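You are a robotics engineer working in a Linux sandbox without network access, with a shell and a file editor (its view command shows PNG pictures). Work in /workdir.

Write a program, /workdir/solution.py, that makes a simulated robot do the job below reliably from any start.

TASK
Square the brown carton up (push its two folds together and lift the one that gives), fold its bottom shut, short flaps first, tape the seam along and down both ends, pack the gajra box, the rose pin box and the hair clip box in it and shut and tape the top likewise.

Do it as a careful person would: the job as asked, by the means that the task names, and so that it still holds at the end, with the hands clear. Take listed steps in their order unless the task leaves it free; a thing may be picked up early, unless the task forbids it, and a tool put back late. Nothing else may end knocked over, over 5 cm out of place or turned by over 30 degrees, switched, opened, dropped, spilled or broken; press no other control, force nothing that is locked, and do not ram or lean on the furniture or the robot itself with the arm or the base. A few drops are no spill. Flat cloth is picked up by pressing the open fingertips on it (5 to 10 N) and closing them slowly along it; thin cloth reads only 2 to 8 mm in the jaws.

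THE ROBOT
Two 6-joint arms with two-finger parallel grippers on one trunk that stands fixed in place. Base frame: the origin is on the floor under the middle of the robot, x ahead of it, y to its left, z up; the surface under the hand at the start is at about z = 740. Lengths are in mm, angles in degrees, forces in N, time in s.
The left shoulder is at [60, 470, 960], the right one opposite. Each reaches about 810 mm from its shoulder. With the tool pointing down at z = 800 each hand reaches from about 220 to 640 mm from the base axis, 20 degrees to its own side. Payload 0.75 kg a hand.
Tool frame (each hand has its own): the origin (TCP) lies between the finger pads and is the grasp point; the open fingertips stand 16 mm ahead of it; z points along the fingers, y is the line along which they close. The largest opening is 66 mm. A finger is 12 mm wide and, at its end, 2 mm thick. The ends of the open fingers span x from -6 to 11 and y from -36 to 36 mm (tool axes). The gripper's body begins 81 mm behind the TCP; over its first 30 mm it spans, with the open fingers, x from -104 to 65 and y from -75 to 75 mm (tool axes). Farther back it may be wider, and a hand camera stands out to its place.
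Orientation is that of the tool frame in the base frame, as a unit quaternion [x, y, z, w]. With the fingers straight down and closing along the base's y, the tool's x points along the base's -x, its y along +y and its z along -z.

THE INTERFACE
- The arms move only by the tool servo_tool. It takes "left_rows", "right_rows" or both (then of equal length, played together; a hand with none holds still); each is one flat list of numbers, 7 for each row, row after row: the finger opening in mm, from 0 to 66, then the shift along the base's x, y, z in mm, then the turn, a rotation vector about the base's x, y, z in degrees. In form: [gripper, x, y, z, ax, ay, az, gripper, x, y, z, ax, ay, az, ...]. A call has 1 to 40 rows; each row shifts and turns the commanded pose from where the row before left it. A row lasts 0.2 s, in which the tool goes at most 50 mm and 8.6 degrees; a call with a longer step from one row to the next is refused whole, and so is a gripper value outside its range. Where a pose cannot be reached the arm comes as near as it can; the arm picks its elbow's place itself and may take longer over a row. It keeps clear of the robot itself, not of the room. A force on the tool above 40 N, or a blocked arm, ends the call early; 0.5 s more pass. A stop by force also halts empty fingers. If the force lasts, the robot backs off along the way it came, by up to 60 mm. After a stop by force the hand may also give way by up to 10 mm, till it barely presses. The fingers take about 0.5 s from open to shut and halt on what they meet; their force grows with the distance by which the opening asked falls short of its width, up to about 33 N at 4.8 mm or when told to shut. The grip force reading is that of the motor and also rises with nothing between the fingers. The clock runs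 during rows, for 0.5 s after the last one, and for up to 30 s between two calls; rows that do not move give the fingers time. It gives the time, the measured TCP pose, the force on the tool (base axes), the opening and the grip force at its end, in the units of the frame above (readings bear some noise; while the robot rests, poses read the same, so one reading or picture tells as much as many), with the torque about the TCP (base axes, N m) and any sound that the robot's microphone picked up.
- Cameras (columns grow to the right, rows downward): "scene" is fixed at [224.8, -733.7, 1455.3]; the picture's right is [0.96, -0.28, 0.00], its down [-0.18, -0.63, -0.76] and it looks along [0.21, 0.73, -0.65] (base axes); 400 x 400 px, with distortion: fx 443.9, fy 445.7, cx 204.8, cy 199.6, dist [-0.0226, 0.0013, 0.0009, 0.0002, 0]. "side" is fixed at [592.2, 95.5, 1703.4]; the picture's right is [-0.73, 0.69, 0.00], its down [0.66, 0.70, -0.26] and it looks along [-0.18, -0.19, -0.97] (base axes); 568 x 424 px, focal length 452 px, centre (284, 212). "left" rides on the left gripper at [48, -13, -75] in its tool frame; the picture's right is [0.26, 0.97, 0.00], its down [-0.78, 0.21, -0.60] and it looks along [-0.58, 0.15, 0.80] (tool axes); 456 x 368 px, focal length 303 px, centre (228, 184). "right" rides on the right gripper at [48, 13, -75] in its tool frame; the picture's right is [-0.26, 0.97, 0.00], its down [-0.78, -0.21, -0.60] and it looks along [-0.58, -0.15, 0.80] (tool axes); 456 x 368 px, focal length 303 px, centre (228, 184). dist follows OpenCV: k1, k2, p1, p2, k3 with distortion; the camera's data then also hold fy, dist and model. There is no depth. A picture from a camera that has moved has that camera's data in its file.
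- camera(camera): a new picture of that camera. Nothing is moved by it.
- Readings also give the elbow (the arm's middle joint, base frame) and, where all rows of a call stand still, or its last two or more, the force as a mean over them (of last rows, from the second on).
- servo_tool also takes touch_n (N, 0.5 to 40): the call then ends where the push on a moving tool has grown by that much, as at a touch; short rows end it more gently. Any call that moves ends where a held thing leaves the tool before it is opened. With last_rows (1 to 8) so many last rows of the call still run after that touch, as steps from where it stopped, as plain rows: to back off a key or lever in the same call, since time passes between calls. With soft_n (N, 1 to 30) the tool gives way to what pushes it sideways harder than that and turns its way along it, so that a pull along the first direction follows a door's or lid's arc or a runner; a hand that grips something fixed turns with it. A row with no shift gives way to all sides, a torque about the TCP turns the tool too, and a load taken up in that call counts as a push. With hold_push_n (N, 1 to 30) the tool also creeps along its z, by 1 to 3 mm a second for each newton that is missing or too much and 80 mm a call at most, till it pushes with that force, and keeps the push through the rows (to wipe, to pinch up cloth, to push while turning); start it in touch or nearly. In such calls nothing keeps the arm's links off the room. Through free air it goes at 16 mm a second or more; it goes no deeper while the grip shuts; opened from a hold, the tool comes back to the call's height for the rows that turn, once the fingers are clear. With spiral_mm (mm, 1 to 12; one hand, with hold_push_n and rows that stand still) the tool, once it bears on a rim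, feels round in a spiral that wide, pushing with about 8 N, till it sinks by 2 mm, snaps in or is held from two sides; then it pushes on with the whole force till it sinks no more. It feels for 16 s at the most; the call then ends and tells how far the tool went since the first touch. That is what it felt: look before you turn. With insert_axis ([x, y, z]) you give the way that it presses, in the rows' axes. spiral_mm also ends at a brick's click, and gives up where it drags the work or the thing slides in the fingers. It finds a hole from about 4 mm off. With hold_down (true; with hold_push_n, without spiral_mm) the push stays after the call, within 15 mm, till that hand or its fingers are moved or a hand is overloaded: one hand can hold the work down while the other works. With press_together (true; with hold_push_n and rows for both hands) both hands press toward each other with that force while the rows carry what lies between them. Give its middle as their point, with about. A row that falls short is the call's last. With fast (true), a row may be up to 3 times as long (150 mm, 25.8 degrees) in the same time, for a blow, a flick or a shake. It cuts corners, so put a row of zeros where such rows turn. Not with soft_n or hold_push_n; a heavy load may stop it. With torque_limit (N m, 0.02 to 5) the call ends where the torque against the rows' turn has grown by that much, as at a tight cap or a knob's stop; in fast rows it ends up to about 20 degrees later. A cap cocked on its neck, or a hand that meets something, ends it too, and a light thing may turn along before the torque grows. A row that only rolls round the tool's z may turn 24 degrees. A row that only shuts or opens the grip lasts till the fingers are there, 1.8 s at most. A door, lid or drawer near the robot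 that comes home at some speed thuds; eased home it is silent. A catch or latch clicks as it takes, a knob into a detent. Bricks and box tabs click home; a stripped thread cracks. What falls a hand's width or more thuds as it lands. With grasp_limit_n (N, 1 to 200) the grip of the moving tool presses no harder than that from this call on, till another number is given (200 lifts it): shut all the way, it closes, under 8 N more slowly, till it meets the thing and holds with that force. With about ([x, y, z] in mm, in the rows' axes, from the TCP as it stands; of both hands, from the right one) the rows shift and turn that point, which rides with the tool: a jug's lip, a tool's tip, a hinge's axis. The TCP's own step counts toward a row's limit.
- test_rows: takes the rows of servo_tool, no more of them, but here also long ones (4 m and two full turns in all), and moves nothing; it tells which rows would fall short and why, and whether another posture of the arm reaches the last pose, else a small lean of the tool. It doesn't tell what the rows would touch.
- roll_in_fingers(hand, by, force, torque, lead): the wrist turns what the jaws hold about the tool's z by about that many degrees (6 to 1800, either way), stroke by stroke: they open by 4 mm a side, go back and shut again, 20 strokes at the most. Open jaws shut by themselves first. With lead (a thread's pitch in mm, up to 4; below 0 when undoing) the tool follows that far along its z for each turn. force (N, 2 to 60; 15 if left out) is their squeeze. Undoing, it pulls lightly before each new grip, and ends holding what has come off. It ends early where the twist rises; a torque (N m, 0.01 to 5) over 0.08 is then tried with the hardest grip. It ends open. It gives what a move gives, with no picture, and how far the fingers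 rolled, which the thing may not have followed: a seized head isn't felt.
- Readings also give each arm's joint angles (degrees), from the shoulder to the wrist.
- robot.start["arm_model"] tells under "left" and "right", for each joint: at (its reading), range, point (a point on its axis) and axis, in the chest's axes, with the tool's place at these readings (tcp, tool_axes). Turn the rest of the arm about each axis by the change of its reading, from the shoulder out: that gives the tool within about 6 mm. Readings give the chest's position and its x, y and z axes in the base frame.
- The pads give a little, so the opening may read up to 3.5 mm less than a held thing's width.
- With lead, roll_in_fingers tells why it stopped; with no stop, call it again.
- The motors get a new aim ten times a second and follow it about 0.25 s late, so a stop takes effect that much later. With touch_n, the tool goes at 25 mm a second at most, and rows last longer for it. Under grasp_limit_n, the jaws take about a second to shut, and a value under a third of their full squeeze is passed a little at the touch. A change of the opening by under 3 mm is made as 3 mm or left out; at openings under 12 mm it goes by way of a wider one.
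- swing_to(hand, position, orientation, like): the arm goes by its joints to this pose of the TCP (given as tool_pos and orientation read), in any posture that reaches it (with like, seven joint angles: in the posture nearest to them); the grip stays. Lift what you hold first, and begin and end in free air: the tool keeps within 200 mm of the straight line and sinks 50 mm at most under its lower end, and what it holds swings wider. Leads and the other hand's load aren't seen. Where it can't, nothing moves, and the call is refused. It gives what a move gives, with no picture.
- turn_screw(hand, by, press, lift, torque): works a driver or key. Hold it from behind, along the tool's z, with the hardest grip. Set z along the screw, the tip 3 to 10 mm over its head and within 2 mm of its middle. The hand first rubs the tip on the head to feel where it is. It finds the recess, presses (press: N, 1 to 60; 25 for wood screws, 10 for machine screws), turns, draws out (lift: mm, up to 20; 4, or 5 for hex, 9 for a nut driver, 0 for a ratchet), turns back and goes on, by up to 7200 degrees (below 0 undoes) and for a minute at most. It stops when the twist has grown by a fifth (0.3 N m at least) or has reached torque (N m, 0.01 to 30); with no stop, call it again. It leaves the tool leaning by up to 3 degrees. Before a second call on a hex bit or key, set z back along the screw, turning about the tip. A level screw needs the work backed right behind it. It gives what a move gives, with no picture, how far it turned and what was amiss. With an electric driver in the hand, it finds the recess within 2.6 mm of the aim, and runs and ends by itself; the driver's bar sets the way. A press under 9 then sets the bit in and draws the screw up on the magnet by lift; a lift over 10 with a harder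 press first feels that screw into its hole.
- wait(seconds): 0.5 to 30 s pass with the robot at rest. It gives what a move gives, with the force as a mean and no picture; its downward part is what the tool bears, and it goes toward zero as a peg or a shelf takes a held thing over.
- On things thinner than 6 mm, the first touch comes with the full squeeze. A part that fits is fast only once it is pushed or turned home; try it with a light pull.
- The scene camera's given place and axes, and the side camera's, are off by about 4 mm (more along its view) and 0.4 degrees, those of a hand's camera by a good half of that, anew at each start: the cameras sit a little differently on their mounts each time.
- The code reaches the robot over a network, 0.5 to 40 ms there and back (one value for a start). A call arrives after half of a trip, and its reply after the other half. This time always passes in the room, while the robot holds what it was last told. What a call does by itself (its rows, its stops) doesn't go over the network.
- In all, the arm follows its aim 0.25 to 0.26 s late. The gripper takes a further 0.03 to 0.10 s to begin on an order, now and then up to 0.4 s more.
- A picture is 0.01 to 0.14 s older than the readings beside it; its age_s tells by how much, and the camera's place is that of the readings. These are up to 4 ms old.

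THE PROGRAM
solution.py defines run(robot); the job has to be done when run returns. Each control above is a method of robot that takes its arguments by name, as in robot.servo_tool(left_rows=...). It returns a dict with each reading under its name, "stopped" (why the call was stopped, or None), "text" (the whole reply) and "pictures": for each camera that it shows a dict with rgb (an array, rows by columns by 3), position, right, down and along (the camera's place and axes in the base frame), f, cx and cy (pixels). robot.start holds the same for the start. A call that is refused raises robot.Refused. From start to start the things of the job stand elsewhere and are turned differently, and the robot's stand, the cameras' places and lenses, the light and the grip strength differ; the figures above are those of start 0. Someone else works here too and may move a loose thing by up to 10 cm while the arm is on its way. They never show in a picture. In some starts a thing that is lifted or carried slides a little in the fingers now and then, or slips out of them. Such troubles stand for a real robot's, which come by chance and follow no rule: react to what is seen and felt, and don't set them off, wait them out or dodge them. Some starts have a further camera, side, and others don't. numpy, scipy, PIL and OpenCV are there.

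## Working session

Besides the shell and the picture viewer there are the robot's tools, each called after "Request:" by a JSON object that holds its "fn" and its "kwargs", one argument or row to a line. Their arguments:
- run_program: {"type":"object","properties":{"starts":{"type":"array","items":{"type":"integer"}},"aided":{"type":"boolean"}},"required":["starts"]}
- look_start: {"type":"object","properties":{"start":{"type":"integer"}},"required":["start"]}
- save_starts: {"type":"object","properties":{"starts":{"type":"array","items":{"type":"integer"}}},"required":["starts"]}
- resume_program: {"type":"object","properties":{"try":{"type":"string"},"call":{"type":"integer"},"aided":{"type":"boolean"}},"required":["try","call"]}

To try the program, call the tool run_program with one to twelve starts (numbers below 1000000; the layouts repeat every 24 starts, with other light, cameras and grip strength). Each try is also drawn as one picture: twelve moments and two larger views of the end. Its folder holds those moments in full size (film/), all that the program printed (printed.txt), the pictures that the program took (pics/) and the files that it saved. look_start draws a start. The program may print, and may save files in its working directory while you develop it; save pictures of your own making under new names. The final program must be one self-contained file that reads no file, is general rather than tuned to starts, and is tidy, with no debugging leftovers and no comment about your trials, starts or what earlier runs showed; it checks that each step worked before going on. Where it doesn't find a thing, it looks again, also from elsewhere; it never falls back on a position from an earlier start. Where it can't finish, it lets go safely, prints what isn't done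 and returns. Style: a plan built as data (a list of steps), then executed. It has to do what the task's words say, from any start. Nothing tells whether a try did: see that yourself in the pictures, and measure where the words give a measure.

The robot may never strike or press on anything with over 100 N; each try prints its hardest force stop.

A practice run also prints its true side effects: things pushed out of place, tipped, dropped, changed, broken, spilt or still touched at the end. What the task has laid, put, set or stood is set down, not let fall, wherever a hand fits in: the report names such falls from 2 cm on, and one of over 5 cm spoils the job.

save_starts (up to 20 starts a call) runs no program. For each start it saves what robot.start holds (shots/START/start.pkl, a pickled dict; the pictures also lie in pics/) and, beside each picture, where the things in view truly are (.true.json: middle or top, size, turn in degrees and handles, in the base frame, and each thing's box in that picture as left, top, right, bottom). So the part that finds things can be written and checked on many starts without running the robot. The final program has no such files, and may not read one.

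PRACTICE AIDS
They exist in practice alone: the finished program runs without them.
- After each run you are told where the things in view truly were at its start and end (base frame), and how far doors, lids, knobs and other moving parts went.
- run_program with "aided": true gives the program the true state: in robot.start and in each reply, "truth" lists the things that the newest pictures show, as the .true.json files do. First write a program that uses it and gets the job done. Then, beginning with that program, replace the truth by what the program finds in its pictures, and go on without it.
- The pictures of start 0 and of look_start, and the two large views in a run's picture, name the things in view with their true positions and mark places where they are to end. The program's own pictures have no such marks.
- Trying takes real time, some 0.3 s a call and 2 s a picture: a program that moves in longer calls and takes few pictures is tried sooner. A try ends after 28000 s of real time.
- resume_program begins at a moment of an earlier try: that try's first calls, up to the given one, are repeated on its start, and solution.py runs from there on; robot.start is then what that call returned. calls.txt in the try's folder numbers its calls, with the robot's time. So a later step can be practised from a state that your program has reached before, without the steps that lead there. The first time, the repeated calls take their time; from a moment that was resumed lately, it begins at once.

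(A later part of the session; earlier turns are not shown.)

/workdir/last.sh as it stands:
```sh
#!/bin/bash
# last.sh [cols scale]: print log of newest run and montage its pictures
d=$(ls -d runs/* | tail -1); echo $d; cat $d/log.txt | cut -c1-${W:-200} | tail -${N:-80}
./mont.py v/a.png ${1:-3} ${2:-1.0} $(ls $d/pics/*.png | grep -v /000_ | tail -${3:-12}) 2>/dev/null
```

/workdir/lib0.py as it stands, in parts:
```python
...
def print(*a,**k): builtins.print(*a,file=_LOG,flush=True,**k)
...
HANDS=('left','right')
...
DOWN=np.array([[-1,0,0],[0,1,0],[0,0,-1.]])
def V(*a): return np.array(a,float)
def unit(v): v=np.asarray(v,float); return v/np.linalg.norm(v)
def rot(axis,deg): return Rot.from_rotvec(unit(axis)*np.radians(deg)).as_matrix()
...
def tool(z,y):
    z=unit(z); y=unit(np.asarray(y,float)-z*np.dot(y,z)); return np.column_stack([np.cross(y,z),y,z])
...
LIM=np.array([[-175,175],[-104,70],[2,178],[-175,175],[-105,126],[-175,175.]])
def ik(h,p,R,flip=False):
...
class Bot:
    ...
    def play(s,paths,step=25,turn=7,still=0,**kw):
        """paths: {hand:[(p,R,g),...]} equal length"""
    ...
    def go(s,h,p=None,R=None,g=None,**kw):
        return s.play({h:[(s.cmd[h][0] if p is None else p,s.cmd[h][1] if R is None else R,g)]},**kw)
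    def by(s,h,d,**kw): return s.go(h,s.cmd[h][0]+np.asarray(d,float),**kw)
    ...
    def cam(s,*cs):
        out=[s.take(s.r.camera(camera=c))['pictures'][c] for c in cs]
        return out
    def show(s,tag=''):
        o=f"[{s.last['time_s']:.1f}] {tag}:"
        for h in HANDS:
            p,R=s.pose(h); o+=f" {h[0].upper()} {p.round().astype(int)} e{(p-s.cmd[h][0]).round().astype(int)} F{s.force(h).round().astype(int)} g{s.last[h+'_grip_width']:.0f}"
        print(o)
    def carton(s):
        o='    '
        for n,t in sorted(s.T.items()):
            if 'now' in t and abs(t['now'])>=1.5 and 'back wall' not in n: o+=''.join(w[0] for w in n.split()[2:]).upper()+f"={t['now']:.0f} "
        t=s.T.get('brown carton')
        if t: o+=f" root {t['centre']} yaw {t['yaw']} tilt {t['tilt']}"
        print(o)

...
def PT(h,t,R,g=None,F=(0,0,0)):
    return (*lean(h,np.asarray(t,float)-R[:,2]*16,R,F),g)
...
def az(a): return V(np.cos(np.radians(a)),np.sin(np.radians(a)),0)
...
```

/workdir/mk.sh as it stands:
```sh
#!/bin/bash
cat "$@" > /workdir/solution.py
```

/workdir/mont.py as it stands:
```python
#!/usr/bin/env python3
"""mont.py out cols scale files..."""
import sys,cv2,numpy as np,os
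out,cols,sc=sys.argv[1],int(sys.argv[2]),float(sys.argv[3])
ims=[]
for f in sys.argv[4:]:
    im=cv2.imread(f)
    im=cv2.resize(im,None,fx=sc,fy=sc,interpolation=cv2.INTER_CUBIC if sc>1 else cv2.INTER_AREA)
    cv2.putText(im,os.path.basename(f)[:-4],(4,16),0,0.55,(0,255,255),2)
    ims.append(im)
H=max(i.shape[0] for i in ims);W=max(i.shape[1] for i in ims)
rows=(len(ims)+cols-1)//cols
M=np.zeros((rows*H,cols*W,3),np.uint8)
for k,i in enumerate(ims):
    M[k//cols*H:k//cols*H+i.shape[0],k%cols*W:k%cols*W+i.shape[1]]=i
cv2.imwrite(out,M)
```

View /workdir/v/a.png

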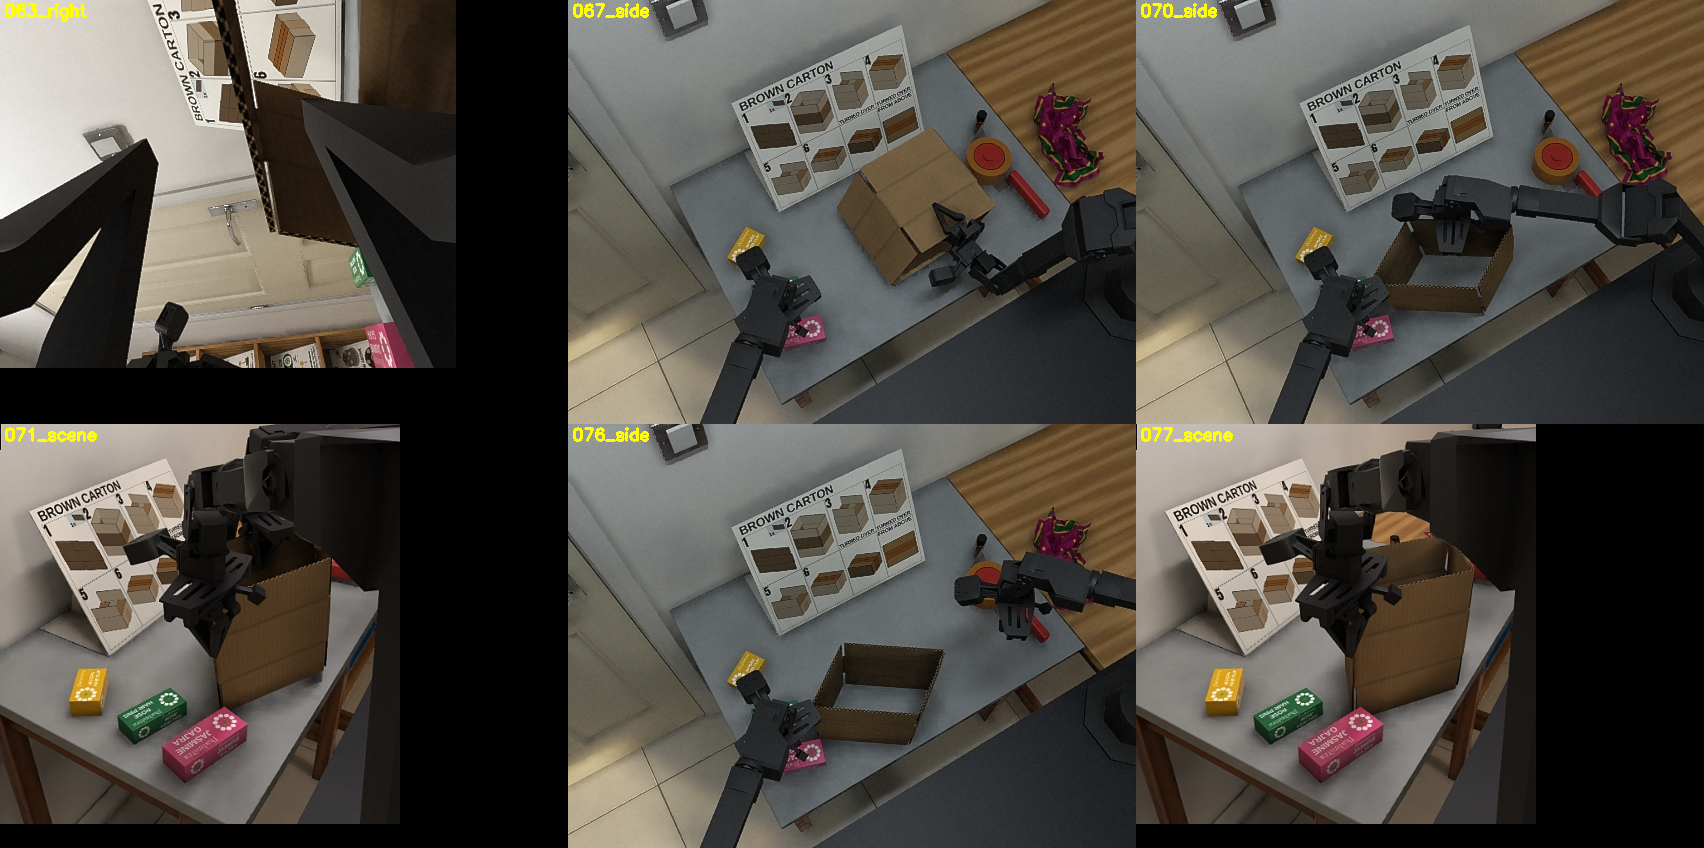

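```bash
cd /workdir
cat >> lib0.py <<'E'
def wall(b):
    for n in ('left','right'):
        t=b.T.get(f'brown carton {n} wall')
        if t: return t['now']
def stand(b):
    """middle, long axis (toward left wall), short axis (front->back, along left wall), angle"""
    t=b.T['brown carton']; e=az(t['yaw']+180); w=b.T['brown carton left wall']; a=w['now']; f=V(*t['centre']); f[2]=740
    n=np.cross(e,Z); n*=np.sign(np.dot(V(*w['centre'])-f,n)); s=-e*np.cos(np.radians(a))+n*np.sin(np.radians(a))
    return f+n*1.75+s*70,e,s,a
def inward(d,tilt):
    """tool pointing along horizontal d, tilted from the vertical, D405 up"""
    z=unit(d)*np.sin(np.radians(tilt))-Z*np.cos(np.radians(tilt)); return tool(z,np.cross(Z,d))
E
python3 -c "
exec(open('lib0.py').read())
import builtins; builtins.print(inward(Y,60))"; rm -f log.txt
cat > e9.py <<'E'
def run(robot):
    b=Bot(robot); b.cam('side'); m,e,s,a=stand(b); print(m,e,s,a)
    d=unit(e*200-s*140); m=m+Z*112
    Rs={'left':inward(-d,58),'right':inward(d,58)}; sg={'left':1,'right':-1}
    def half(a):
        r=np.radians(a); return np.sqrt(207**2+147**2+2*207*147*np.cos(r))/2-20/np.tan(r/2)
    def to(hd,F=0,dz=0,**k): b.play({h:[PT(h,m+d*sg[h]*hd+Z*dz,Rs[h],40,-d*sg[h]*F)] for h in HANDS},**k)
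    to(half(a)+70,dz=60); to(half(a)+45,still=2); b.show('out')
    for A in (75,90,110,100,80,60,100,120,100,80,60,100,130,100,80,60):
        to(half(A),step=6,still=2); b.show(f'sq {A}'); b.carton()
        if A==120: b.cam('side')
    to(half(a)+45); b.cam('side'); b.carton()
E
./mk.sh lib0.py e9.py; tail -1 runs/020_start12/calls.txt
```

```text
[[-0.  -1.   0. ]
 [-0.5  0.   0.9]
 [-0.9  0.  -0.5]]
56 194.7 s camera
```

Request:
{"fn": "resume_program", "kwargs": {
  "try": "020_start12",
  "call": 56,
  "aided": true
}}

```text
start 12: the program ran to its end; ended at 227 s after 22 calls; force stops 0; side effects: none; picture: runs/021_start12/film.png
truly, at the start (base frame, mm): brown carton middle [443.0, -66.0, 742.0], turned -90.0 degrees; gajra box middle [363.0, 180.0, 758.0], turned 73.0 degrees; brown carton inside top [403.0, -66.0, 813.0], turned -90.0 degrees; rose pin box middle [469.0, 170.0, 755.0], turned 72.0 degrees; hair clip box middle [594.0, 182.0, 757.0], turned -57.0 degrees; brown carton back bottom flap middle [362.0, -206.0, 751.0], turned to 0.0 degrees (shut 90.0, open 0.0); brown carton front bottom flap middle [362.0, -66.0, 742.0], turned to 0.0 degrees (shut 90.0, open 0.0); brown carton left bottom flap middle [366.0, -36.0, 748.0], turned to 0.0 degrees (shut 90.0, open 0.0); brown carton back wall middle [443.0, -206.0, 751.0], turned to 178.0 degrees (shut 90.0, open 0.0); brown carton left wall middle [443.0, -36.0, 748.0], turned to 2.0 degrees (shut 90.0, open 0.0); brown carton back top flap middle [524.0, -206.0, 751.0], turned to 0.0 degrees (shut 90.0, open 0.0); brown carton front top flap middle [524.0, -66.0, 742.0], turned to 0.0 degrees (shut 90.0, open 0.0); brown carton left top flap middle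 [520.0, -36.0, 748.0], turned to 0.0 degrees (shut 90.0, open 0.0); red tape gun middle [462.0, -437.0, 769.0], turned 2.0 degrees
truly, at the end (base frame, mm): brown carton middle [314.0, 23.0, 856.0], turned -138.0 degrees; gajra box middle [363.0, 180.0, 758.0], turned 72.0 degrees; brown carton inside top [362.0, -30.0, 896.0], turned -138.0 degrees; rose pin box middle [469.0, 170.0, 755.0], turned 72.0 degrees; hair clip box middle [594.0, 182.0, 757.0], turned -57.0 degrees; brown carton right wall middle [287.0, -98.0, 856.0], turned to 90.0 degrees (shut 90.0, open 0.0); brown carton left wall middle [438.0, 39.0, 856.0], turned to 90.0 degrees (shut 90.0, open 0.0); brown carton right bottom flap middle [288.0, -98.0, 934.0], turned to 1.4 degrees (shut 90.0, open 0.0); brown carton right top flap middle [287.0, -98.0, 779.0], turned to -0.0 degrees (shut 90.0, open 0.0); brown carton back wall middle [411.0, -83.0, 856.0], turned to 90.0 degrees (shut 90.0, open 0.0); brown carton left top flap middle [438.0, 39.0, 779.0], turned to 0.0 degrees (shut 90.0, open 0.0); brown carton left bottom flap middle [438.0, 39.0, 934.0], turned to 0.0 degrees (shut 90.0, open 0.0); brown carton back bottom flap middle [410.0, -82.0, 938.0], turned to 1.4 degrees (shut 90.0, open 0.0); brown carton back top flap middle [411.0, -83.0, 775.0], turned to 0.2 degrees (shut 90.0, open 0.0); brown carton front top flap middle [314.0, 23.0, 775.0], turned to 0.5 degrees (shut 90.0, open 0.0); brown carton front bottom flap middle [314.0, 23.0, 938.0], turned to 0.2 degrees (shut 90.0, open 0.0)
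truly, parts that move: brown carton back bottom flap turns from 90 (shut) to 0 (open) degrees: 0 at the start, 0 to 1.8 on the way, 1.4 at the end; brown carton front bottom flap turns from 90 (shut) to 0 (open) degrees: 0 at the start, 0 to 0.2 on the way, 0.2 at the end; brown carton left bottom flap turns from 90 (shut) to 0 (open) degrees: 0 at the start, 0 to 0 on the way, 0 at the end; brown carton back wall turns from 90 (shut) to 0 (open) degrees: 178 at the start, 47.9 to 178 on the way, 90 at the end; brown carton left wall turns from 90 (shut) to 0 (open) degrees: 2 at the start, 2 to 132.1 on the way, 90 at the end; brown carton back top flap turns from 90 (shut) to 0 (open) degrees: 0 at the start, 0 to 0.2 on the way, 0.2 at the end; brown carton front top flap turns from 90 (shut) to 0 (open) degrees: 0 at the start, 0 to 2.2 on the way, 0.5 at the end; brown carton left top flap turns from 90 (shut) to 0 (open) degrees: 0 at the start, 0 to 0 on the way, 0 at the end
```

```bash
cd /workdir; ./last.sh 3 1.0 3
```

```text
runs/021_start12
[364.2 -25.9 740. ] [0.6 0.8 0. ] [ 0.6 -0.8  0. ] 70.6
[199.9] out: L [382 150 862] e[-3  2  1] F[-2  1  1] g40 R [ 338 -206  862] e[-5 -5  1] F[-2 -1  1] g40
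[202.4] sq 75: L [380 108 863] e[0 6 2] F[-2  3  1] g40 R [ 344 -160  862] e[-5 -6  1] F[-3 -3  2] g40
    LW=75 RW=75  root [311.0, 36.0, 856.0] yaw -128.0 tilt 90
[203.8] sq 90: L [381 102 862] e[3 8 2] F[-1  4  2] g40 R [ 346 -152  861] e[-4 -6  0] F[-3 -4  2] g39
    LW=89 RW=89  root [305.0, 30.0, 856.0] yaw -133.0 tilt 90
[205.3] sq 110: L [378  85 861] e[1 8 0] F[-1  3  2] g39 R [ 346 -136  860] e[-6 -6 -1] F[-2 -4  1] g39
    LW=111 RW=111  root [290.0, 12.0, 856.0] yaw -138.0 tilt 90
[206.6] sq 100: L [376  86 861] e[-2  0  0] F[1 0 0] g39 R [ 348 -140  860] e[-3 -2 -1] F[0 0 0] g39
    LW=109 RW=109  root [290.0, 10.0, 856.0] yaw -135.0 tilt 90
[208.1] sq 80: L [374 100 856] e[-5  0 -5] F[ 2 -1 -2] g39 R [ 345 -153  856] e[-4 -1 -4] F[ 2  1 -2] g39
    LW=91 RW=91  root [298.0, 24.0, 856.0] yaw -131.0 tilt 90
[209.4] sq 60: L [375 104 856] e[-5 -2 -5] F[ 2 -2 -2] g39 R [ 344 -159  857] e[-4 -1 -4] F[ 2  1 -2] g39
    LW=82 RW=82  root [303.0, 29.0, 856.0] yaw -129.0 tilt 90
[211.1] sq 100: L [378  94 860] e[1 7 0] F[-1  3  0] g39 R [ 346 -144  860] e[-5 -7 -1] F[-2 -3  1] g39
    LW=100 RW=100  root [296.0, 21.0, 856.0] yaw -135.0 tilt 90
[212.8] sq 120: L [377  76 860] e[1 8 0] F[-1  3  1] g39 R [ 348 -126  859] e[-5 -7 -1] F[-3 -3  1] g39
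    LW=123 RW=123  root [294.0, 5.0, 856.0] yaw -144.0 tilt 90
[214.6] sq 100: L [376  86 856] e[-2  0 -4] F[ 2  0 -1] g39 R [ 346 -139  855] e[-4 -1 -5] F[ 2  0 -2] g39
    LW=109 RW=109  root [290.0, 11.0, 856.0] yaw -136.0 tilt 90
[216.1] sq 80: L [374  98 855] e[-5 -1 -6] F[ 2 -2 -2] g39 R [ 346 -152  856] e[-3  0 -5] F[ 2  1 -2] g39
    LW=93 RW=93  root [296.0, 23.0, 856.0] yaw -131.0 tilt 90
[217.4] sq 60: L [375 104 855] e[-5 -2 -5] F[ 2 -1 -2] g39 R [ 344 -158  857] e[-4  0 -4] F[ 2  1 -2] g39
    LW=84 RW=84  root [301.0, 29.0, 856.0] yaw -129.0 tilt 90
[219.1] sq 100: L [377  94 858] e[ 0  7 -2] F[-1  3  0] g39 R [ 346 -143  861] e[-5 -5  0] F[-2 -3  1] g39
    LW=102 RW=102  root [294.0, 20.0, 856.0] yaw -135.0 tilt 90
[221.0] sq 130: L [374  64 861] e[0 6 0] F[-1  3  1] g39 R [ 350 -116  859] e[-5 -6 -1] F[-2 -3  1] g39
    LW=132 RW=132  root [298.0, 7.0, 856.0] yaw -156.0 tilt 90
[223.0] sq 100: L [374  86 854] e[-4  0 -6] F[ 2 -2 -2] g39 R [ 346 -139  856] e[-4 -1 -4] F[ 2  1 -2] g39
    LW=112 RW=112  root [305.0, 14.0, 856.0] yaw -146.0 tilt 90
[224.5] sq 80: L [374  99 855] e[-5 -1 -6] F[ 2 -1 -2] g39 R [ 346 -153  858] e[-3 -1 -3] F[ 2  1 -2] g39
    LW=98 RW=98  root [311.0, 20.0, 856.0] yaw -141.0 tilt 90
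[225.8] sq 60: L [375 105 854] e[-5 -1 -6] F[ 2 -2 -2] g39 R [ 345 -158  858] e[-3  0 -3] F[ 2  1 -2] g39
    LW=92 RW=92  root [314.0, 23.0, 856.0] yaw -138.0 tilt 90
    LW=90 RW=90  root [314.0, 23.0, 856.0] yaw -138.0 tilt 90
```

View /workdir/v/a.png

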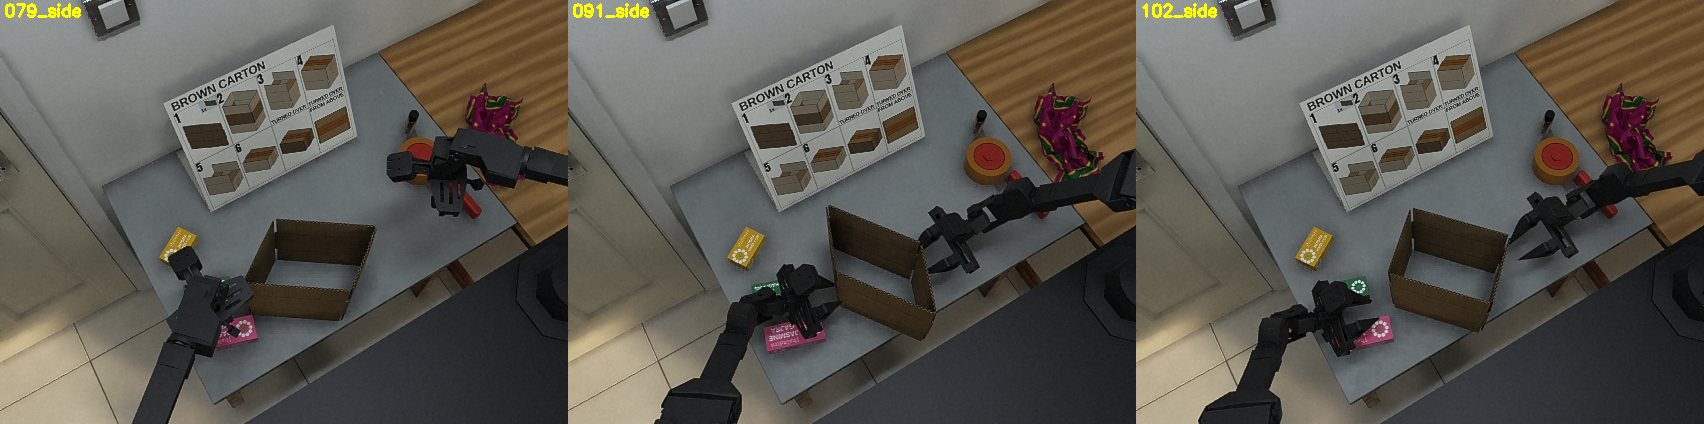

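```bash
cd /workdir
cat >> lib0.py <<'E'
def okq(h,p,R):
    q=ik(h,p,R); return q is not None and np.all(q>LIM[:,0]) and np.all(q<LIM[:,1])
def pick(h,t,Rs):
    """the variant (rolled by 180) with the smaller wrist roll"""
    c=[R@K for R in Rs for K in (np.eye(3),rot(Z,180))]
    return min(c,key=lambda R:abs(ik(h,t-R[:,2]*16,R)[5]))
E
cat > e10.py <<'E'
def run(robot):
    b=Bot(robot); b.cam('side'); m,e,s,a=stand(b); print(m,e,s,a)
    b.play({h:[(b.cmd[h][0]+V(0,k*40,140),b.cmd[h][1],0)] for h,k in (('left',1),('right',-1))})
    out={'left':e,'right':-e}; side={'left':-s,'right':s}
    def fp(h,A,hw,zh,r=52):
        o=out[h]; A=np.radians(A); return m+o*hw+Z*zh+r*(Z*np.cos(A)-o*np.sin(A))+5*(o*np.cos(A)+Z*np.sin(A))
    Rs={}
    for h in HANDS:
        Rs[h]=pick(h,fp(h,0,100,158),[tool(-Z-out[h]*.36-side[h]*(.25 if h=='left' else 0),out[h])]); print(h,ik(h,*PT(h,fp(h,0,100,158),Rs[h])[:2]))
    def to(AA,hw,zh,**k): b.play({h:[PT(h,fp(h,A,hw,zh),Rs[h],0) for A in AA] for h in HANDS},**k); b.show(f'fold {AA[-1]}'); b.carton()
    b.play({h:[PT(h,fp(h,-25,100,158)+out[h]*20+Z*30,Rs[h],0)] for h in HANDS})
    to([-25],100,158,still=2)
    to([0,20,45],100,158,step=6,still=2)
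    to([70,90],100,158,step=6,still=2); b.cam('side')
    to([70,45,20],100,158,step=6,still=2)
    to([45,70,90,110,130],100,158,step=6,still=2); b.cam('side')
    to([110,90,70,45],100,158,step=6,still=2)
    b.play({h:[PT(h,fp(h,45,100,158)+Z*70+V(0,k*60,0),Rs[h],0)] for h,k in (('left',1),('right',-1))}); b.cam('side'); b.carton()
E
./mk.sh lib0.py e10.py; tail -1 runs/021_start12/calls.txt
```

```text
78 226.7 s camera
```

Request:
{"fn": "resume_program", "kwargs": {
  "try": "021_start12",
  "call": 78,
  "aided": true
}}

```text
start 12: the program ran to its end; ended at 252 s after 13 calls; force stops 0; side effects: none; picture: runs/022_start12/film.png
truly, at the start (base frame, mm): brown carton middle [443.0, -66.0, 742.0], turned -90.0 degrees; gajra box middle [363.0, 180.0, 758.0], turned 73.0 degrees; brown carton inside top [403.0, -66.0, 813.0], turned -90.0 degrees; rose pin box middle [469.0, 170.0, 755.0], turned 72.0 degrees; hair clip box middle [594.0, 182.0, 757.0], turned -57.0 degrees; brown carton back bottom flap middle [362.0, -206.0, 751.0], turned to 0.0 degrees (shut 90.0, open 0.0); brown carton front bottom flap middle [362.0, -66.0, 742.0], turned to 0.0 degrees (shut 90.0, open 0.0); brown carton left bottom flap middle [366.0, -36.0, 748.0], turned to 0.0 degrees (shut 90.0, open 0.0); brown carton back wall middle [443.0, -206.0, 751.0], turned to 178.0 degrees (shut 90.0, open 0.0); brown carton left wall middle [443.0, -36.0, 748.0], turned to 2.0 degrees (shut 90.0, open 0.0); brown carton back top flap middle [524.0, -206.0, 751.0], turned to 0.0 degrees (shut 90.0, open 0.0); brown carton front top flap middle [524.0, -66.0, 742.0], turned to 0.0 degrees (shut 90.0, open 0.0); brown carton left top flap middle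 [520.0, -36.0, 748.0], turned to 0.0 degrees (shut 90.0, open 0.0); red tape gun middle [462.0, -437.0, 769.0], turned 2.0 degrees
truly, at the end (base frame, mm): brown carton middle [269.0, -15.0, 856.0], turned -133.0 degrees; gajra box middle [363.0, 180.0, 758.0], turned 72.0 degrees; brown carton inside top [321.0, -65.0, 896.0], turned -133.0 degrees; rose pin box middle [469.0, 170.0, 755.0], turned 72.0 degrees; hair clip box middle [594.0, 182.0, 757.0], turned -57.0 degrees; brown carton back bottom flap middle [367.0, -121.0, 938.0], turned to 0.0 degrees (shut 90.0, open 0.0); brown carton right bottom flap middle [263.0, -128.0, 927.0], turned to 34.9 degrees (shut 90.0, open 0.0); brown carton left bottom flap middle [387.0, 5.0, 934.0], turned to 1.5 degrees (shut 90.0, open 0.0); brown carton front bottom flap middle [269.0, -16.0, 938.0], turned to 0.2 degrees (shut 90.0, open 0.0); brown carton left wall middle [387.0, 6.0, 856.0], turned to 85.8 degrees (shut 90.0, open 0.0); brown carton back wall middle [367.0, -121.0, 856.0], turned to 94.2 degrees (shut 90.0, open 0.0); brown carton right wall middle [248.0, -142.0, 856.0], turned to 85.8 degrees (shut 90.0, open 0.0); brown carton left top flap middle [387.0, 6.0, 779.0], turned to 0.0 degrees (shut 90.0, open 0.0); brown carton back top flap middle [366.0, -121.0, 775.0], turned to 0.1 degrees (shut 90.0, open 0.0); brown carton front top flap middle [269.0, -16.0, 775.0], turned to 1.5 degrees (shut 90.0, open 0.0); red tape gun middle [462.0, -437.0, 769.0], turned 2.0 degrees
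truly, parts that move: brown carton back bottom flap turns from 90 (shut) to 0 (open) degrees: 0 at the start, 0 to 1.4 on the way, 0 at the end; brown carton front bottom flap turns from 90 (shut) to 0 (open) degrees: 0 at the start, 0 to 0.2 on the way, 0.2 at the end; brown carton left bottom flap turns from 90 (shut) to 0 (open) degrees: 0 at the start, 0 to 13.2 on the way, 1.5 at the end; brown carton back wall turns from 90 (shut) to 0 (open) degrees: 178 at the start, 47.9 to 178 on the way, 94.2 at the end; brown carton left wall turns from 90 (shut) to 0 (open) degrees: 2 at the start, 2 to 132.1 on the way, 85.8 at the end; brown carton back top flap turns from 90 (shut) to 0 (open) degrees: 0 at the start, 0 to 0.6 on the way, 0.1 at the end; brown carton front top flap turns from 90 (shut) to 0 (open) degrees: 0 at the start, 0 to 1.9 on the way, 1.5 at the end; brown carton left top flap turns from 90 (shut) to 0 (open) degrees: 0 at the start, 0 to 0 on the way, 0 at the end
```

```bash
cd /workdir; ./last.sh 3 1.0 3
```

```text
runs/022_start12
[362.  -30.3 740. ] [0.7 0.7 0. ] [ 0.7 -0.7  0. ] 90.0
left [ 40.9  37.2  55.8  21.4  76.5 -12.6]
right [ 62.1   4.  105.9  -8.5  51.7 -65.7]
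[232.7] fold -25: L [462  62 950] e[ 5  2 -7] F[ 4 -3  0] g0 R [ 260 -125  959] e[-4 -6  1] F[-1 -2 -1] g0
    LW=90 RW=90  root [314.0, 23.0, 856.0] yaw -138.0 tilt 90
[236.0] fold 45: L [441  40 950] e[28 20 -3] F[8 1 4] g0 R [300 -85 953] e[-8 -6  0] F[-4 -5  2] g0
    LBF=13 LW=88 RBF=36 RW=88  root [317.0, 25.0, 856.0] yaw -138.0 tilt 90
[238.5] fold 90: L [406  11 924] e[6 3 7] F[0 0 1] g0 R [317 -69 920] e[-5 -3  2] F[-1 -1  1] g0
    LW=87 RBF=35 RW=87  root [271.0, -16.0, 856.0] yaw -134.0 tilt 90
[241.8] fold 20: L [428  32 960] e[ 0 -2 -3] F[-3  3 -1] g0 R [294 -94 960] e[ 1 -2 -4] F[2 3 0] g0
    LW=86 RBF=35 RW=87  root [271.0, -16.0, 856.0] yaw -134.0 tilt 90
[246.8] fold 130: L [407  10 896] e[ 1 -4 13] F[0 0 7] g0 R [317 -72 893] e[1 0 9] F[2 1 5] g0
    LBF=2 LW=86 RBF=45 RW=87  root [270.0, -17.0, 856.0] yaw -133.0 tilt 90
[250.9] fold 45: L [412  21 937] e[ -1   0 -16] F[ 0 -1 -2] g0 R [310 -81 948] e[ 2 -3 -5] F[ 2  3 -1] g0
    FTF=2 LBF=2 LW=86 RBF=35 RW=87  root [269.0, -15.0, 856.0] yaw -133.0 tilt 90
    FTF=2 LBF=2 LW=86 RBF=35 RW=87  root [269.0, -15.0, 856.0] yaw -133.0 tilt 90
```

View /workdir/v/a.png

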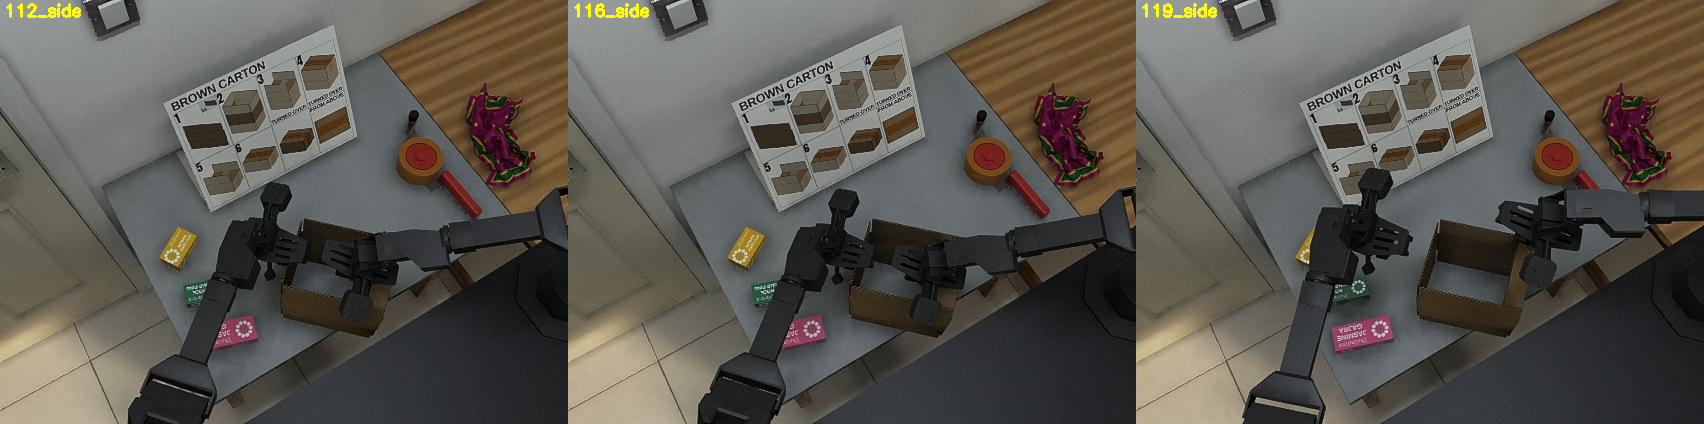

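```bash
cd /workdir; python3 - <<'E'
s=open('e10.py').read()
i=s.index("    to([0,20,45]")
s=s[:i]+'''    for A in (-10,0,10,20,30,45):
        to([A],100,158,step=6,still=2); print([ (n[13:],b.T[n]['now']) for n in b.T if 'bottom flap' in n], wall(b))
    b.cam('side','scene','left','right')
    for n in b.T:
        if 'bottom flap' in n: print(b.T[n])
'''
open('e10b.py','w').write(s)
E
./mk.sh lib0.py e10b.py
```

```text
(no output)
```

Request:
{"fn": "resume_program", "kwargs": {
  "try": "021_start12",
  "call": 78,
  "aided": true
}}

```text
start 12: the program ran to its end; ended at 241 s after 14 calls; force stops 0; side effects: carton left bottom is still touched; carton right bottom is still touched; picture: runs/023_start12/film.png
truly, at the start (base frame, mm): brown carton middle [443.0, -66.0, 742.0], turned -90.0 degrees; gajra box middle [363.0, 180.0, 758.0], turned 73.0 degrees; brown carton inside top [403.0, -66.0, 813.0], turned -90.0 degrees; rose pin box middle [469.0, 170.0, 755.0], turned 72.0 degrees; hair clip box middle [594.0, 182.0, 757.0], turned -57.0 degrees; brown carton back bottom flap middle [362.0, -206.0, 751.0], turned to 0.0 degrees (shut 90.0, open 0.0); brown carton front bottom flap middle [362.0, -66.0, 742.0], turned to 0.0 degrees (shut 90.0, open 0.0); brown carton left bottom flap middle [366.0, -36.0, 748.0], turned to 0.0 degrees (shut 90.0, open 0.0); brown carton back wall middle [443.0, -206.0, 751.0], turned to 178.0 degrees (shut 90.0, open 0.0); brown carton left wall middle [443.0, -36.0, 748.0], turned to 2.0 degrees (shut 90.0, open 0.0); brown carton back top flap middle [524.0, -206.0, 751.0], turned to 0.0 degrees (shut 90.0, open 0.0); brown carton front top flap middle [524.0, -66.0, 742.0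], turned to 0.0 degrees (shut 90.0, open 0.0); brown carton left top flap middle [520.0, -36.0, 748.0], turned to 0.0 degrees (shut 90.0, open 0.0); red tape gun middle [462.0, -437.0, 769.0], turned 2.0 degrees
truly, at the end (base frame, mm): brown carton middle [317.0, 26.0, 856.0], turned -138.0 degrees; gajra box middle [363.0, 180.0, 758.0], turned 72.0 degrees; brown carton inside top [365.0, -27.0, 896.0], turned -138.0 degrees; rose pin box middle [469.0, 170.0, 755.0], turned 72.0 degrees; hair clip box middle [594.0, 182.0, 757.0], turned -57.0 degrees; brown carton left bottom flap middle [433.0, 34.0, 933.0], turned to 12.6 degrees (shut 90.0, open 0.0); brown carton right bottom flap middle [304.0, -84.0, 928.0], turned to 34.6 degrees (shut 90.0, open 0.0); brown carton left wall middle [439.0, 39.0, 856.0], turned to 87.9 degrees (shut 90.0, open 0.0); brown carton right wall middle [288.0, -97.0, 856.0], turned to 87.9 degrees (shut 90.0, open 0.0); brown carton back bottom flap middle [410.0, -83.0, 938.0], turned to 1.4 degrees (shut 90.0, open 0.0); brown carton front bottom flap middle [317.0, 26.0, 938.0], turned to 0.2 degrees (shut 90.0, open 0.0); brown carton back wall middle [410.0, -84.0, 856.0], turned to 92.1 degrees (shut 90.0, open 0.0); brown carton left top flap middle [439.0, 39.0, 779.0], turned to 0.0 degrees (shut 90.0, open 0.0); brown carton right top flap middle [288.0, -97.0, 779.0], turned to -0.0 degrees (shut 90.0, open 0.0); brown carton back top flap middle [410.0, -84.0, 775.0], turned to 0.2 degrees (shut 90.0, open 0.0); brown carton front top flap middle [317.0, 26.0, 775.0], turned to 0.5 degrees (shut 90.0, open 0.0)
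truly, parts that move: brown carton back bottom flap turns from 90 (shut) to 0 (open) degrees: 0 at the start, 0 to 1.4 on the way, 1.4 at the end; brown carton front bottom flap turns from 90 (shut) to 0 (open) degrees: 0 at the start, 0 to 0.2 on the way, 0.2 at the end; brown carton left bottom flap turns from 90 (shut) to 0 (open) degrees: 0 at the start, 0 to 12.6 on the way, 12.6 at the end; brown carton back wall turns from 90 (shut) to 0 (open) degrees: 178 at the start, 90 to 178 on the way, 92.1 at the end; brown carton left wall turns from 90 (shut) to 0 (open) degrees: 2 at the start, 2 to 90 on the way, 87.9 at the end; brown carton back top flap turns from 90 (shut) to 0 (open) degrees: 0 at the start, 0 to 0.2 on the way, 0.2 at the end; brown carton front top flap turns from 90 (shut) to 0 (open) degrees: 0 at the start, 0 to 0.5 on the way, 0.5 at the end; brown carton left top flap turns from 90 (shut) to 0 (open) degrees: 0 at the start, 0 to 0 on the way, 0 at the end
```

```bash
cd /workdir; W=330 ./last.sh 2 1.5 4
```

```text
runs/023_start12
[362.  -30.3 740. ] [0.7 0.7 0. ] [ 0.7 -0.7  0. ] 90.0
left [ 40.9  37.2  55.8  21.4  76.5 -12.6]
right [ 62.1   4.  105.9  -8.5  51.7 -65.7]
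[232.7] fold -25: L [462  62 952] e[ 5  1 -6] F[ 3 -2  0] g0 R [ 259 -124  960] e[-5 -6  1] F[-1 -2  0] g0
    LW=90 RW=90  root [314.0, 23.0, 856.0] yaw -138.0 tilt 90
[234.2] fold -10: L [454  54 952] e[  5   2 -10] F[ 5 -3  0] g0 R [ 269 -115  965] e[-4 -5  2] F[-1 -2 -1] g0
    LW=90 RW=90  root [314.0, 23.0, 856.0] yaw -138.0 tilt 90
[('right bottom flap', 1.4), ('left bottom flap', 0.0), ('back bottom flap', 1.4), ('front bottom flap', 0.2)] 90.0
[235.5] fold 0: L [447  48 954] e[  5   2 -10] F[ 4 -3  0] g0 R [ 275 -109  966] e[-5 -5  1] F[-2 -2  0] g0
    LW=89 RW=89  root [314.0, 23.0, 856.0] yaw -138.0 tilt 90
[('right bottom flap', 1.4), ('left bottom flap', 0.1), ('back bottom flap', 1.4), ('front bottom flap', 0.2)] 88.8
[236.8] fold 10: L [444  46 956] e[10  6 -9] F[ 5 -3  1] g0 R [ 280 -104  965] e[-6 -6  0] F[-2 -4  0] g0
    LBF=3 LW=88 RBF=4 RW=88  root [315.0, 24.0, 856.0] yaw -138.0 tilt 90
[('right bottom flap', 3.9), ('left bottom flap', 3.2), ('back bottom flap', 1.4), ('front bottom flap', 0.2)] 87.8
[238.2] fold 20: L [443  44 956] e[15 10 -8] F[ 5 -1  1] g0 R [286 -97 964] e[-7 -5  0] F[-4 -5  1] g0
    LBF=8 LW=88 RBF=11 RW=88  root [317.0, 26.0, 856.0] yaw -138.0 tilt 90
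[('right bottom flap', 11.0), ('left bottom flap', 7.7), ('back bottom flap', 1.4), ('front bottom flap', 0.2)] 87.9
[239.5] fold 30: L [442  42 954] e[21 14 -7] F[ 7 -1  2] g0 R [293 -92 962] e[-6 -6  1] F[-4 -6  2] g0
    LBF=9 LW=88 RBF=21 RW=88  root [317.0, 26.0, 856.0] yaw -138.0 tilt 90
[('right bottom flap', 21.1), ('left bottom flap', 8.9), ('back bottom flap', 1.4), ('front bottom flap', 0.2)] 87.9
[241.0] fold 45: L [442  41 950] e[29 20 -3] F[8 1 4] g0 R [302 -85 957] e[-7 -7  3] F[-4 -5  3] g0
    LBF=13 LW=88 RBF=35 RW=88  root [317.0, 26.0, 856.0] yaw -138.0 tilt 90
[('right bottom flap', 34.6), ('left bottom flap', 12.6), ('back bottom flap', 1.4), ('front bottom flap', 0.2)] 87.9
{'name': 'brown carton right bottom flap', 'centre': [304.0, -84.0, 928.0], 'handles': [[301.0, -57.0, 950.0]], 'moves': 'turns', 'axis': [-0.65, 0.76, 0.0], 'pivot': [288.0, -97.0, 898.0], 'now': 34.6, 'shut_open': [90.0, 0.0]}
{'name': 'brown carton left bottom flap', 'centre': [433.0, 34.0, 933.0], 'handles': [[443.0, 14.0, 960.0]], 'moves': 'turns', 'axis': [0.65, -0.76, 0.0], 'pivot': [439.0, 39.0, 898.0], 'now': 12.6, 'shut_open': [90.0, 0.0]}
{'name': 'brown carton back bottom flap', 'centre': [410.0, -83.0, 938.0], 'handles': [[385.0, -104.0, 965.0]], 'moves': 'turns', 'axis': [-0.74, -0.67, 0.0], 'pivot': [410.0, -84.0, 902.0], 'now': 1.4, 'shut_open': [90.0, 0.0]}
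{'name': 'brown carton front bottom flap', 'centre': [317.0, 26.0, 938.0], 'handles': [[341.0, 47.0, 965.0]], 'moves': 'turns', 'axis': [0.74, 0.67, 0.0], 'pivot': [317.0, 26.0, 902.0], 'now': 0.2, 'shut_open': [90.0, 0.0]}
```

View /workdir/v/a.png

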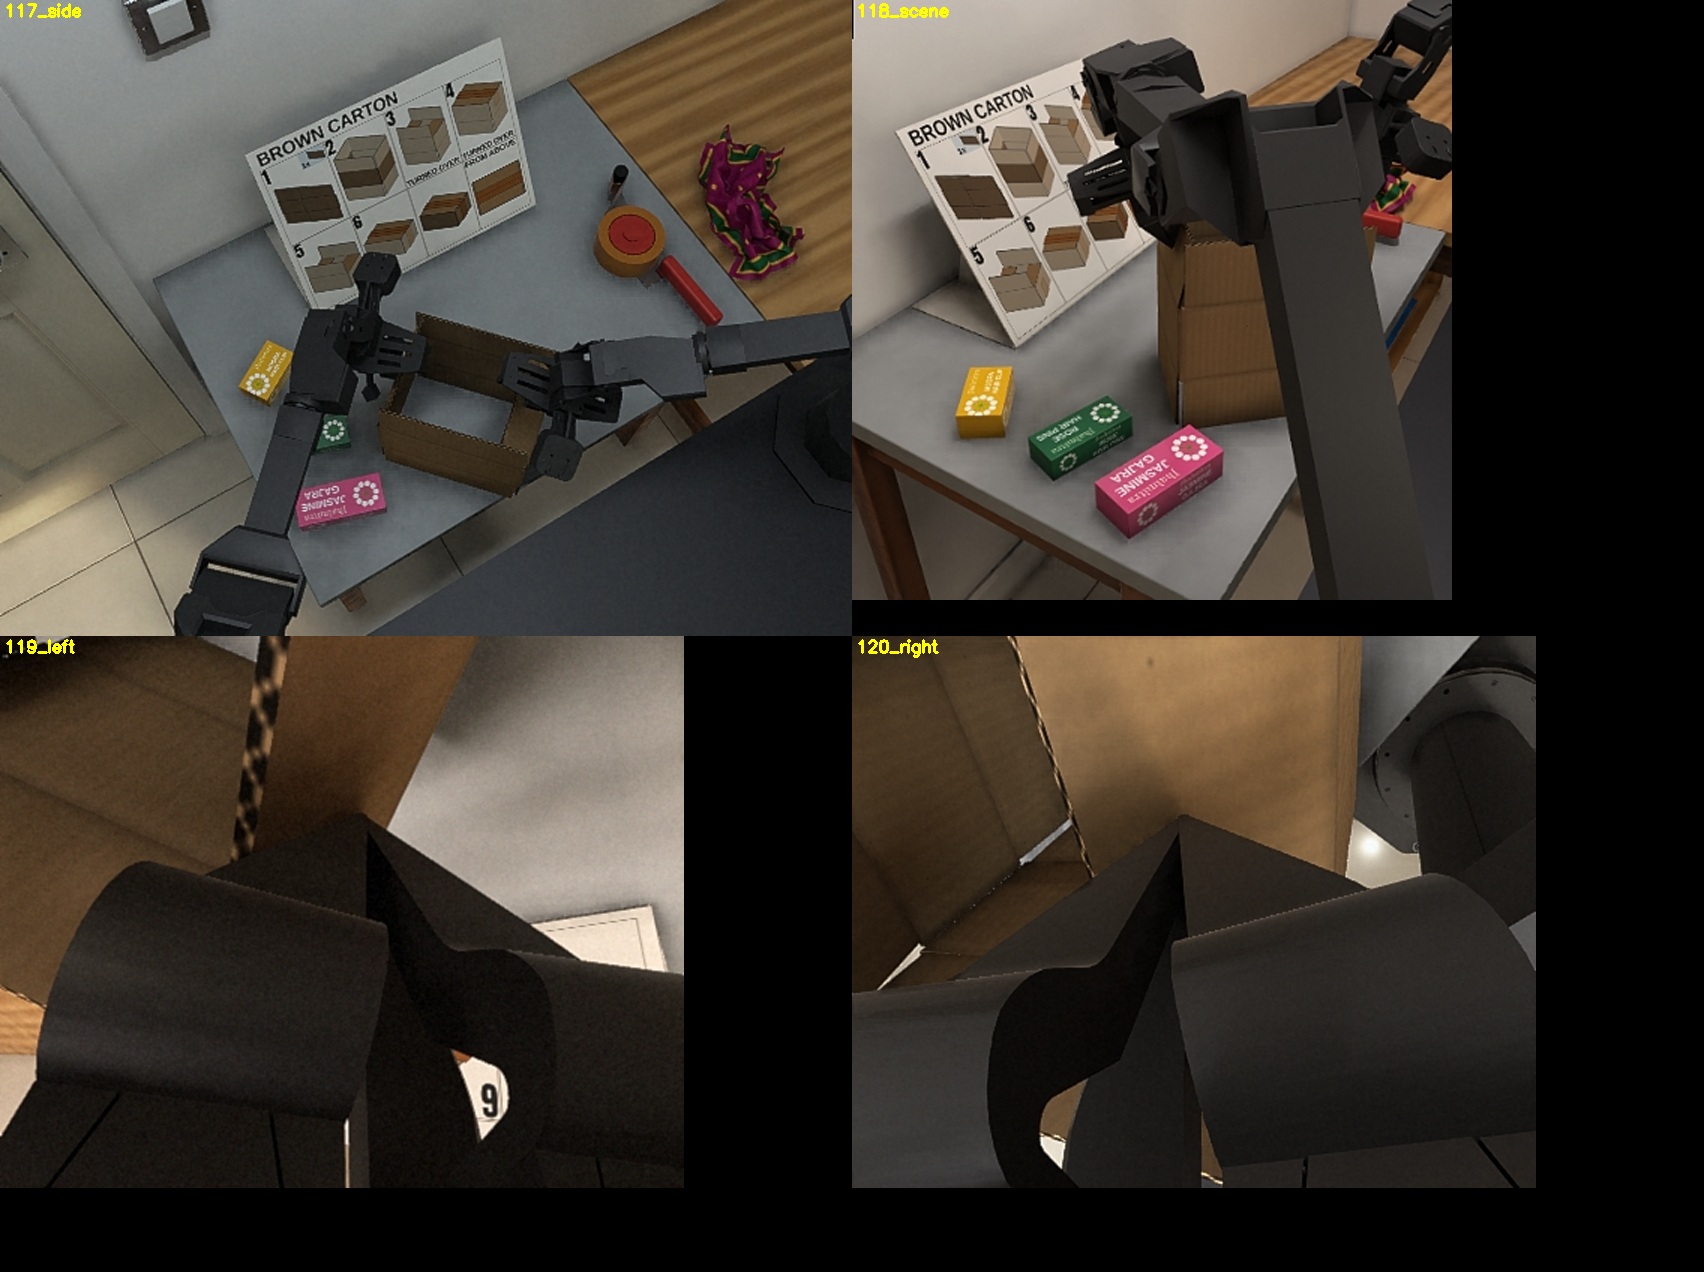

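```bash
cd /workdir
cat > flap.py <<'E'
def fold(b,h,m,o,hw,zh,short,end,Fv=9,log=True):
    """m: middle at table, o: outward, hw: half width, zh: hinge height"""
    t0=25 if short else 18; half=17 if short else 21
    def Rt(t):
        z=-Z*np.cos(np.radians(t))+o*np.sin(np.radians(t))
        return tool(z,o*sy) if short else tool(z,np.cross(z,o))
    sy=1
    if short:
        if abs(ik(h,m+Z*200,Rt(0))[5])>90: sy=-1
    H=m+o*hw+Z*zh; g=0 if short else 60
    def pt(A,F,up=0):
        t=t0*np.clip((80-A)/50,0,1); s=np.radians(max(t+half,A)); a=np.radians(A)
        n=o*np.cos(a)+Z*np.sin(a); edge=H+70*(Z*np.cos(a)-o*np.sin(a))+3.5*n
        p=edge-20*(Z*np.cos(s)-o*np.sin(s))+o*(2 if short else 5)*np.cos(a)
        return PT(h,p+up*(Z+o*.3),Rt(t),g,-Z*F)
    P=pt(0,0,55); print('q',ik(h,*P[:2]))
    b.play({h:[P,pt(0,0,10)]},still=1)
    b.play({h:[pt(0,Fv)]},step=5,still=1); b.show('press'); b.carton()
    for AA in ([10,20],[30,45],[60,75],[90,end]):
        b.play({h:[pt(A,Fv*np.clip(1.2-A/90,.4,1)) for A in AA]},step=5,still=2); b.show(f'fold {AA[-1]}'); b.carton()
    b.by(h,Z*110,step=15); b.carton()
E
cat > e10.py <<'E'
def run(robot):
    b=Bot(robot); b.cam('side'); m,e,s,a=stand(b); print(m,e,s,a)
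    b.play({h:[(b.cmd[h][0]+V(0,k*60,170),b.cmd[h][1],0)] for h,k in (('left',1),('right',-1))})
    b.go('left',V(330,260,1000))
    for o,hw,zh,short,end in [(-e,100,158,1,105),(e,100,158,1,105),(-s,70,162,0,98),(s,70,162,0,98)]:
        fold(b,'right',m,o,hw,zh,short,end); b.cam('side'); m,e,s,a=stand(b)
    b.go('right',V(330,-300,1000),DOWN); b.cam('side','scene'); b.carton()
E
./mk.sh lib0.py flap.py e10.py
```

```text
(no output)
```

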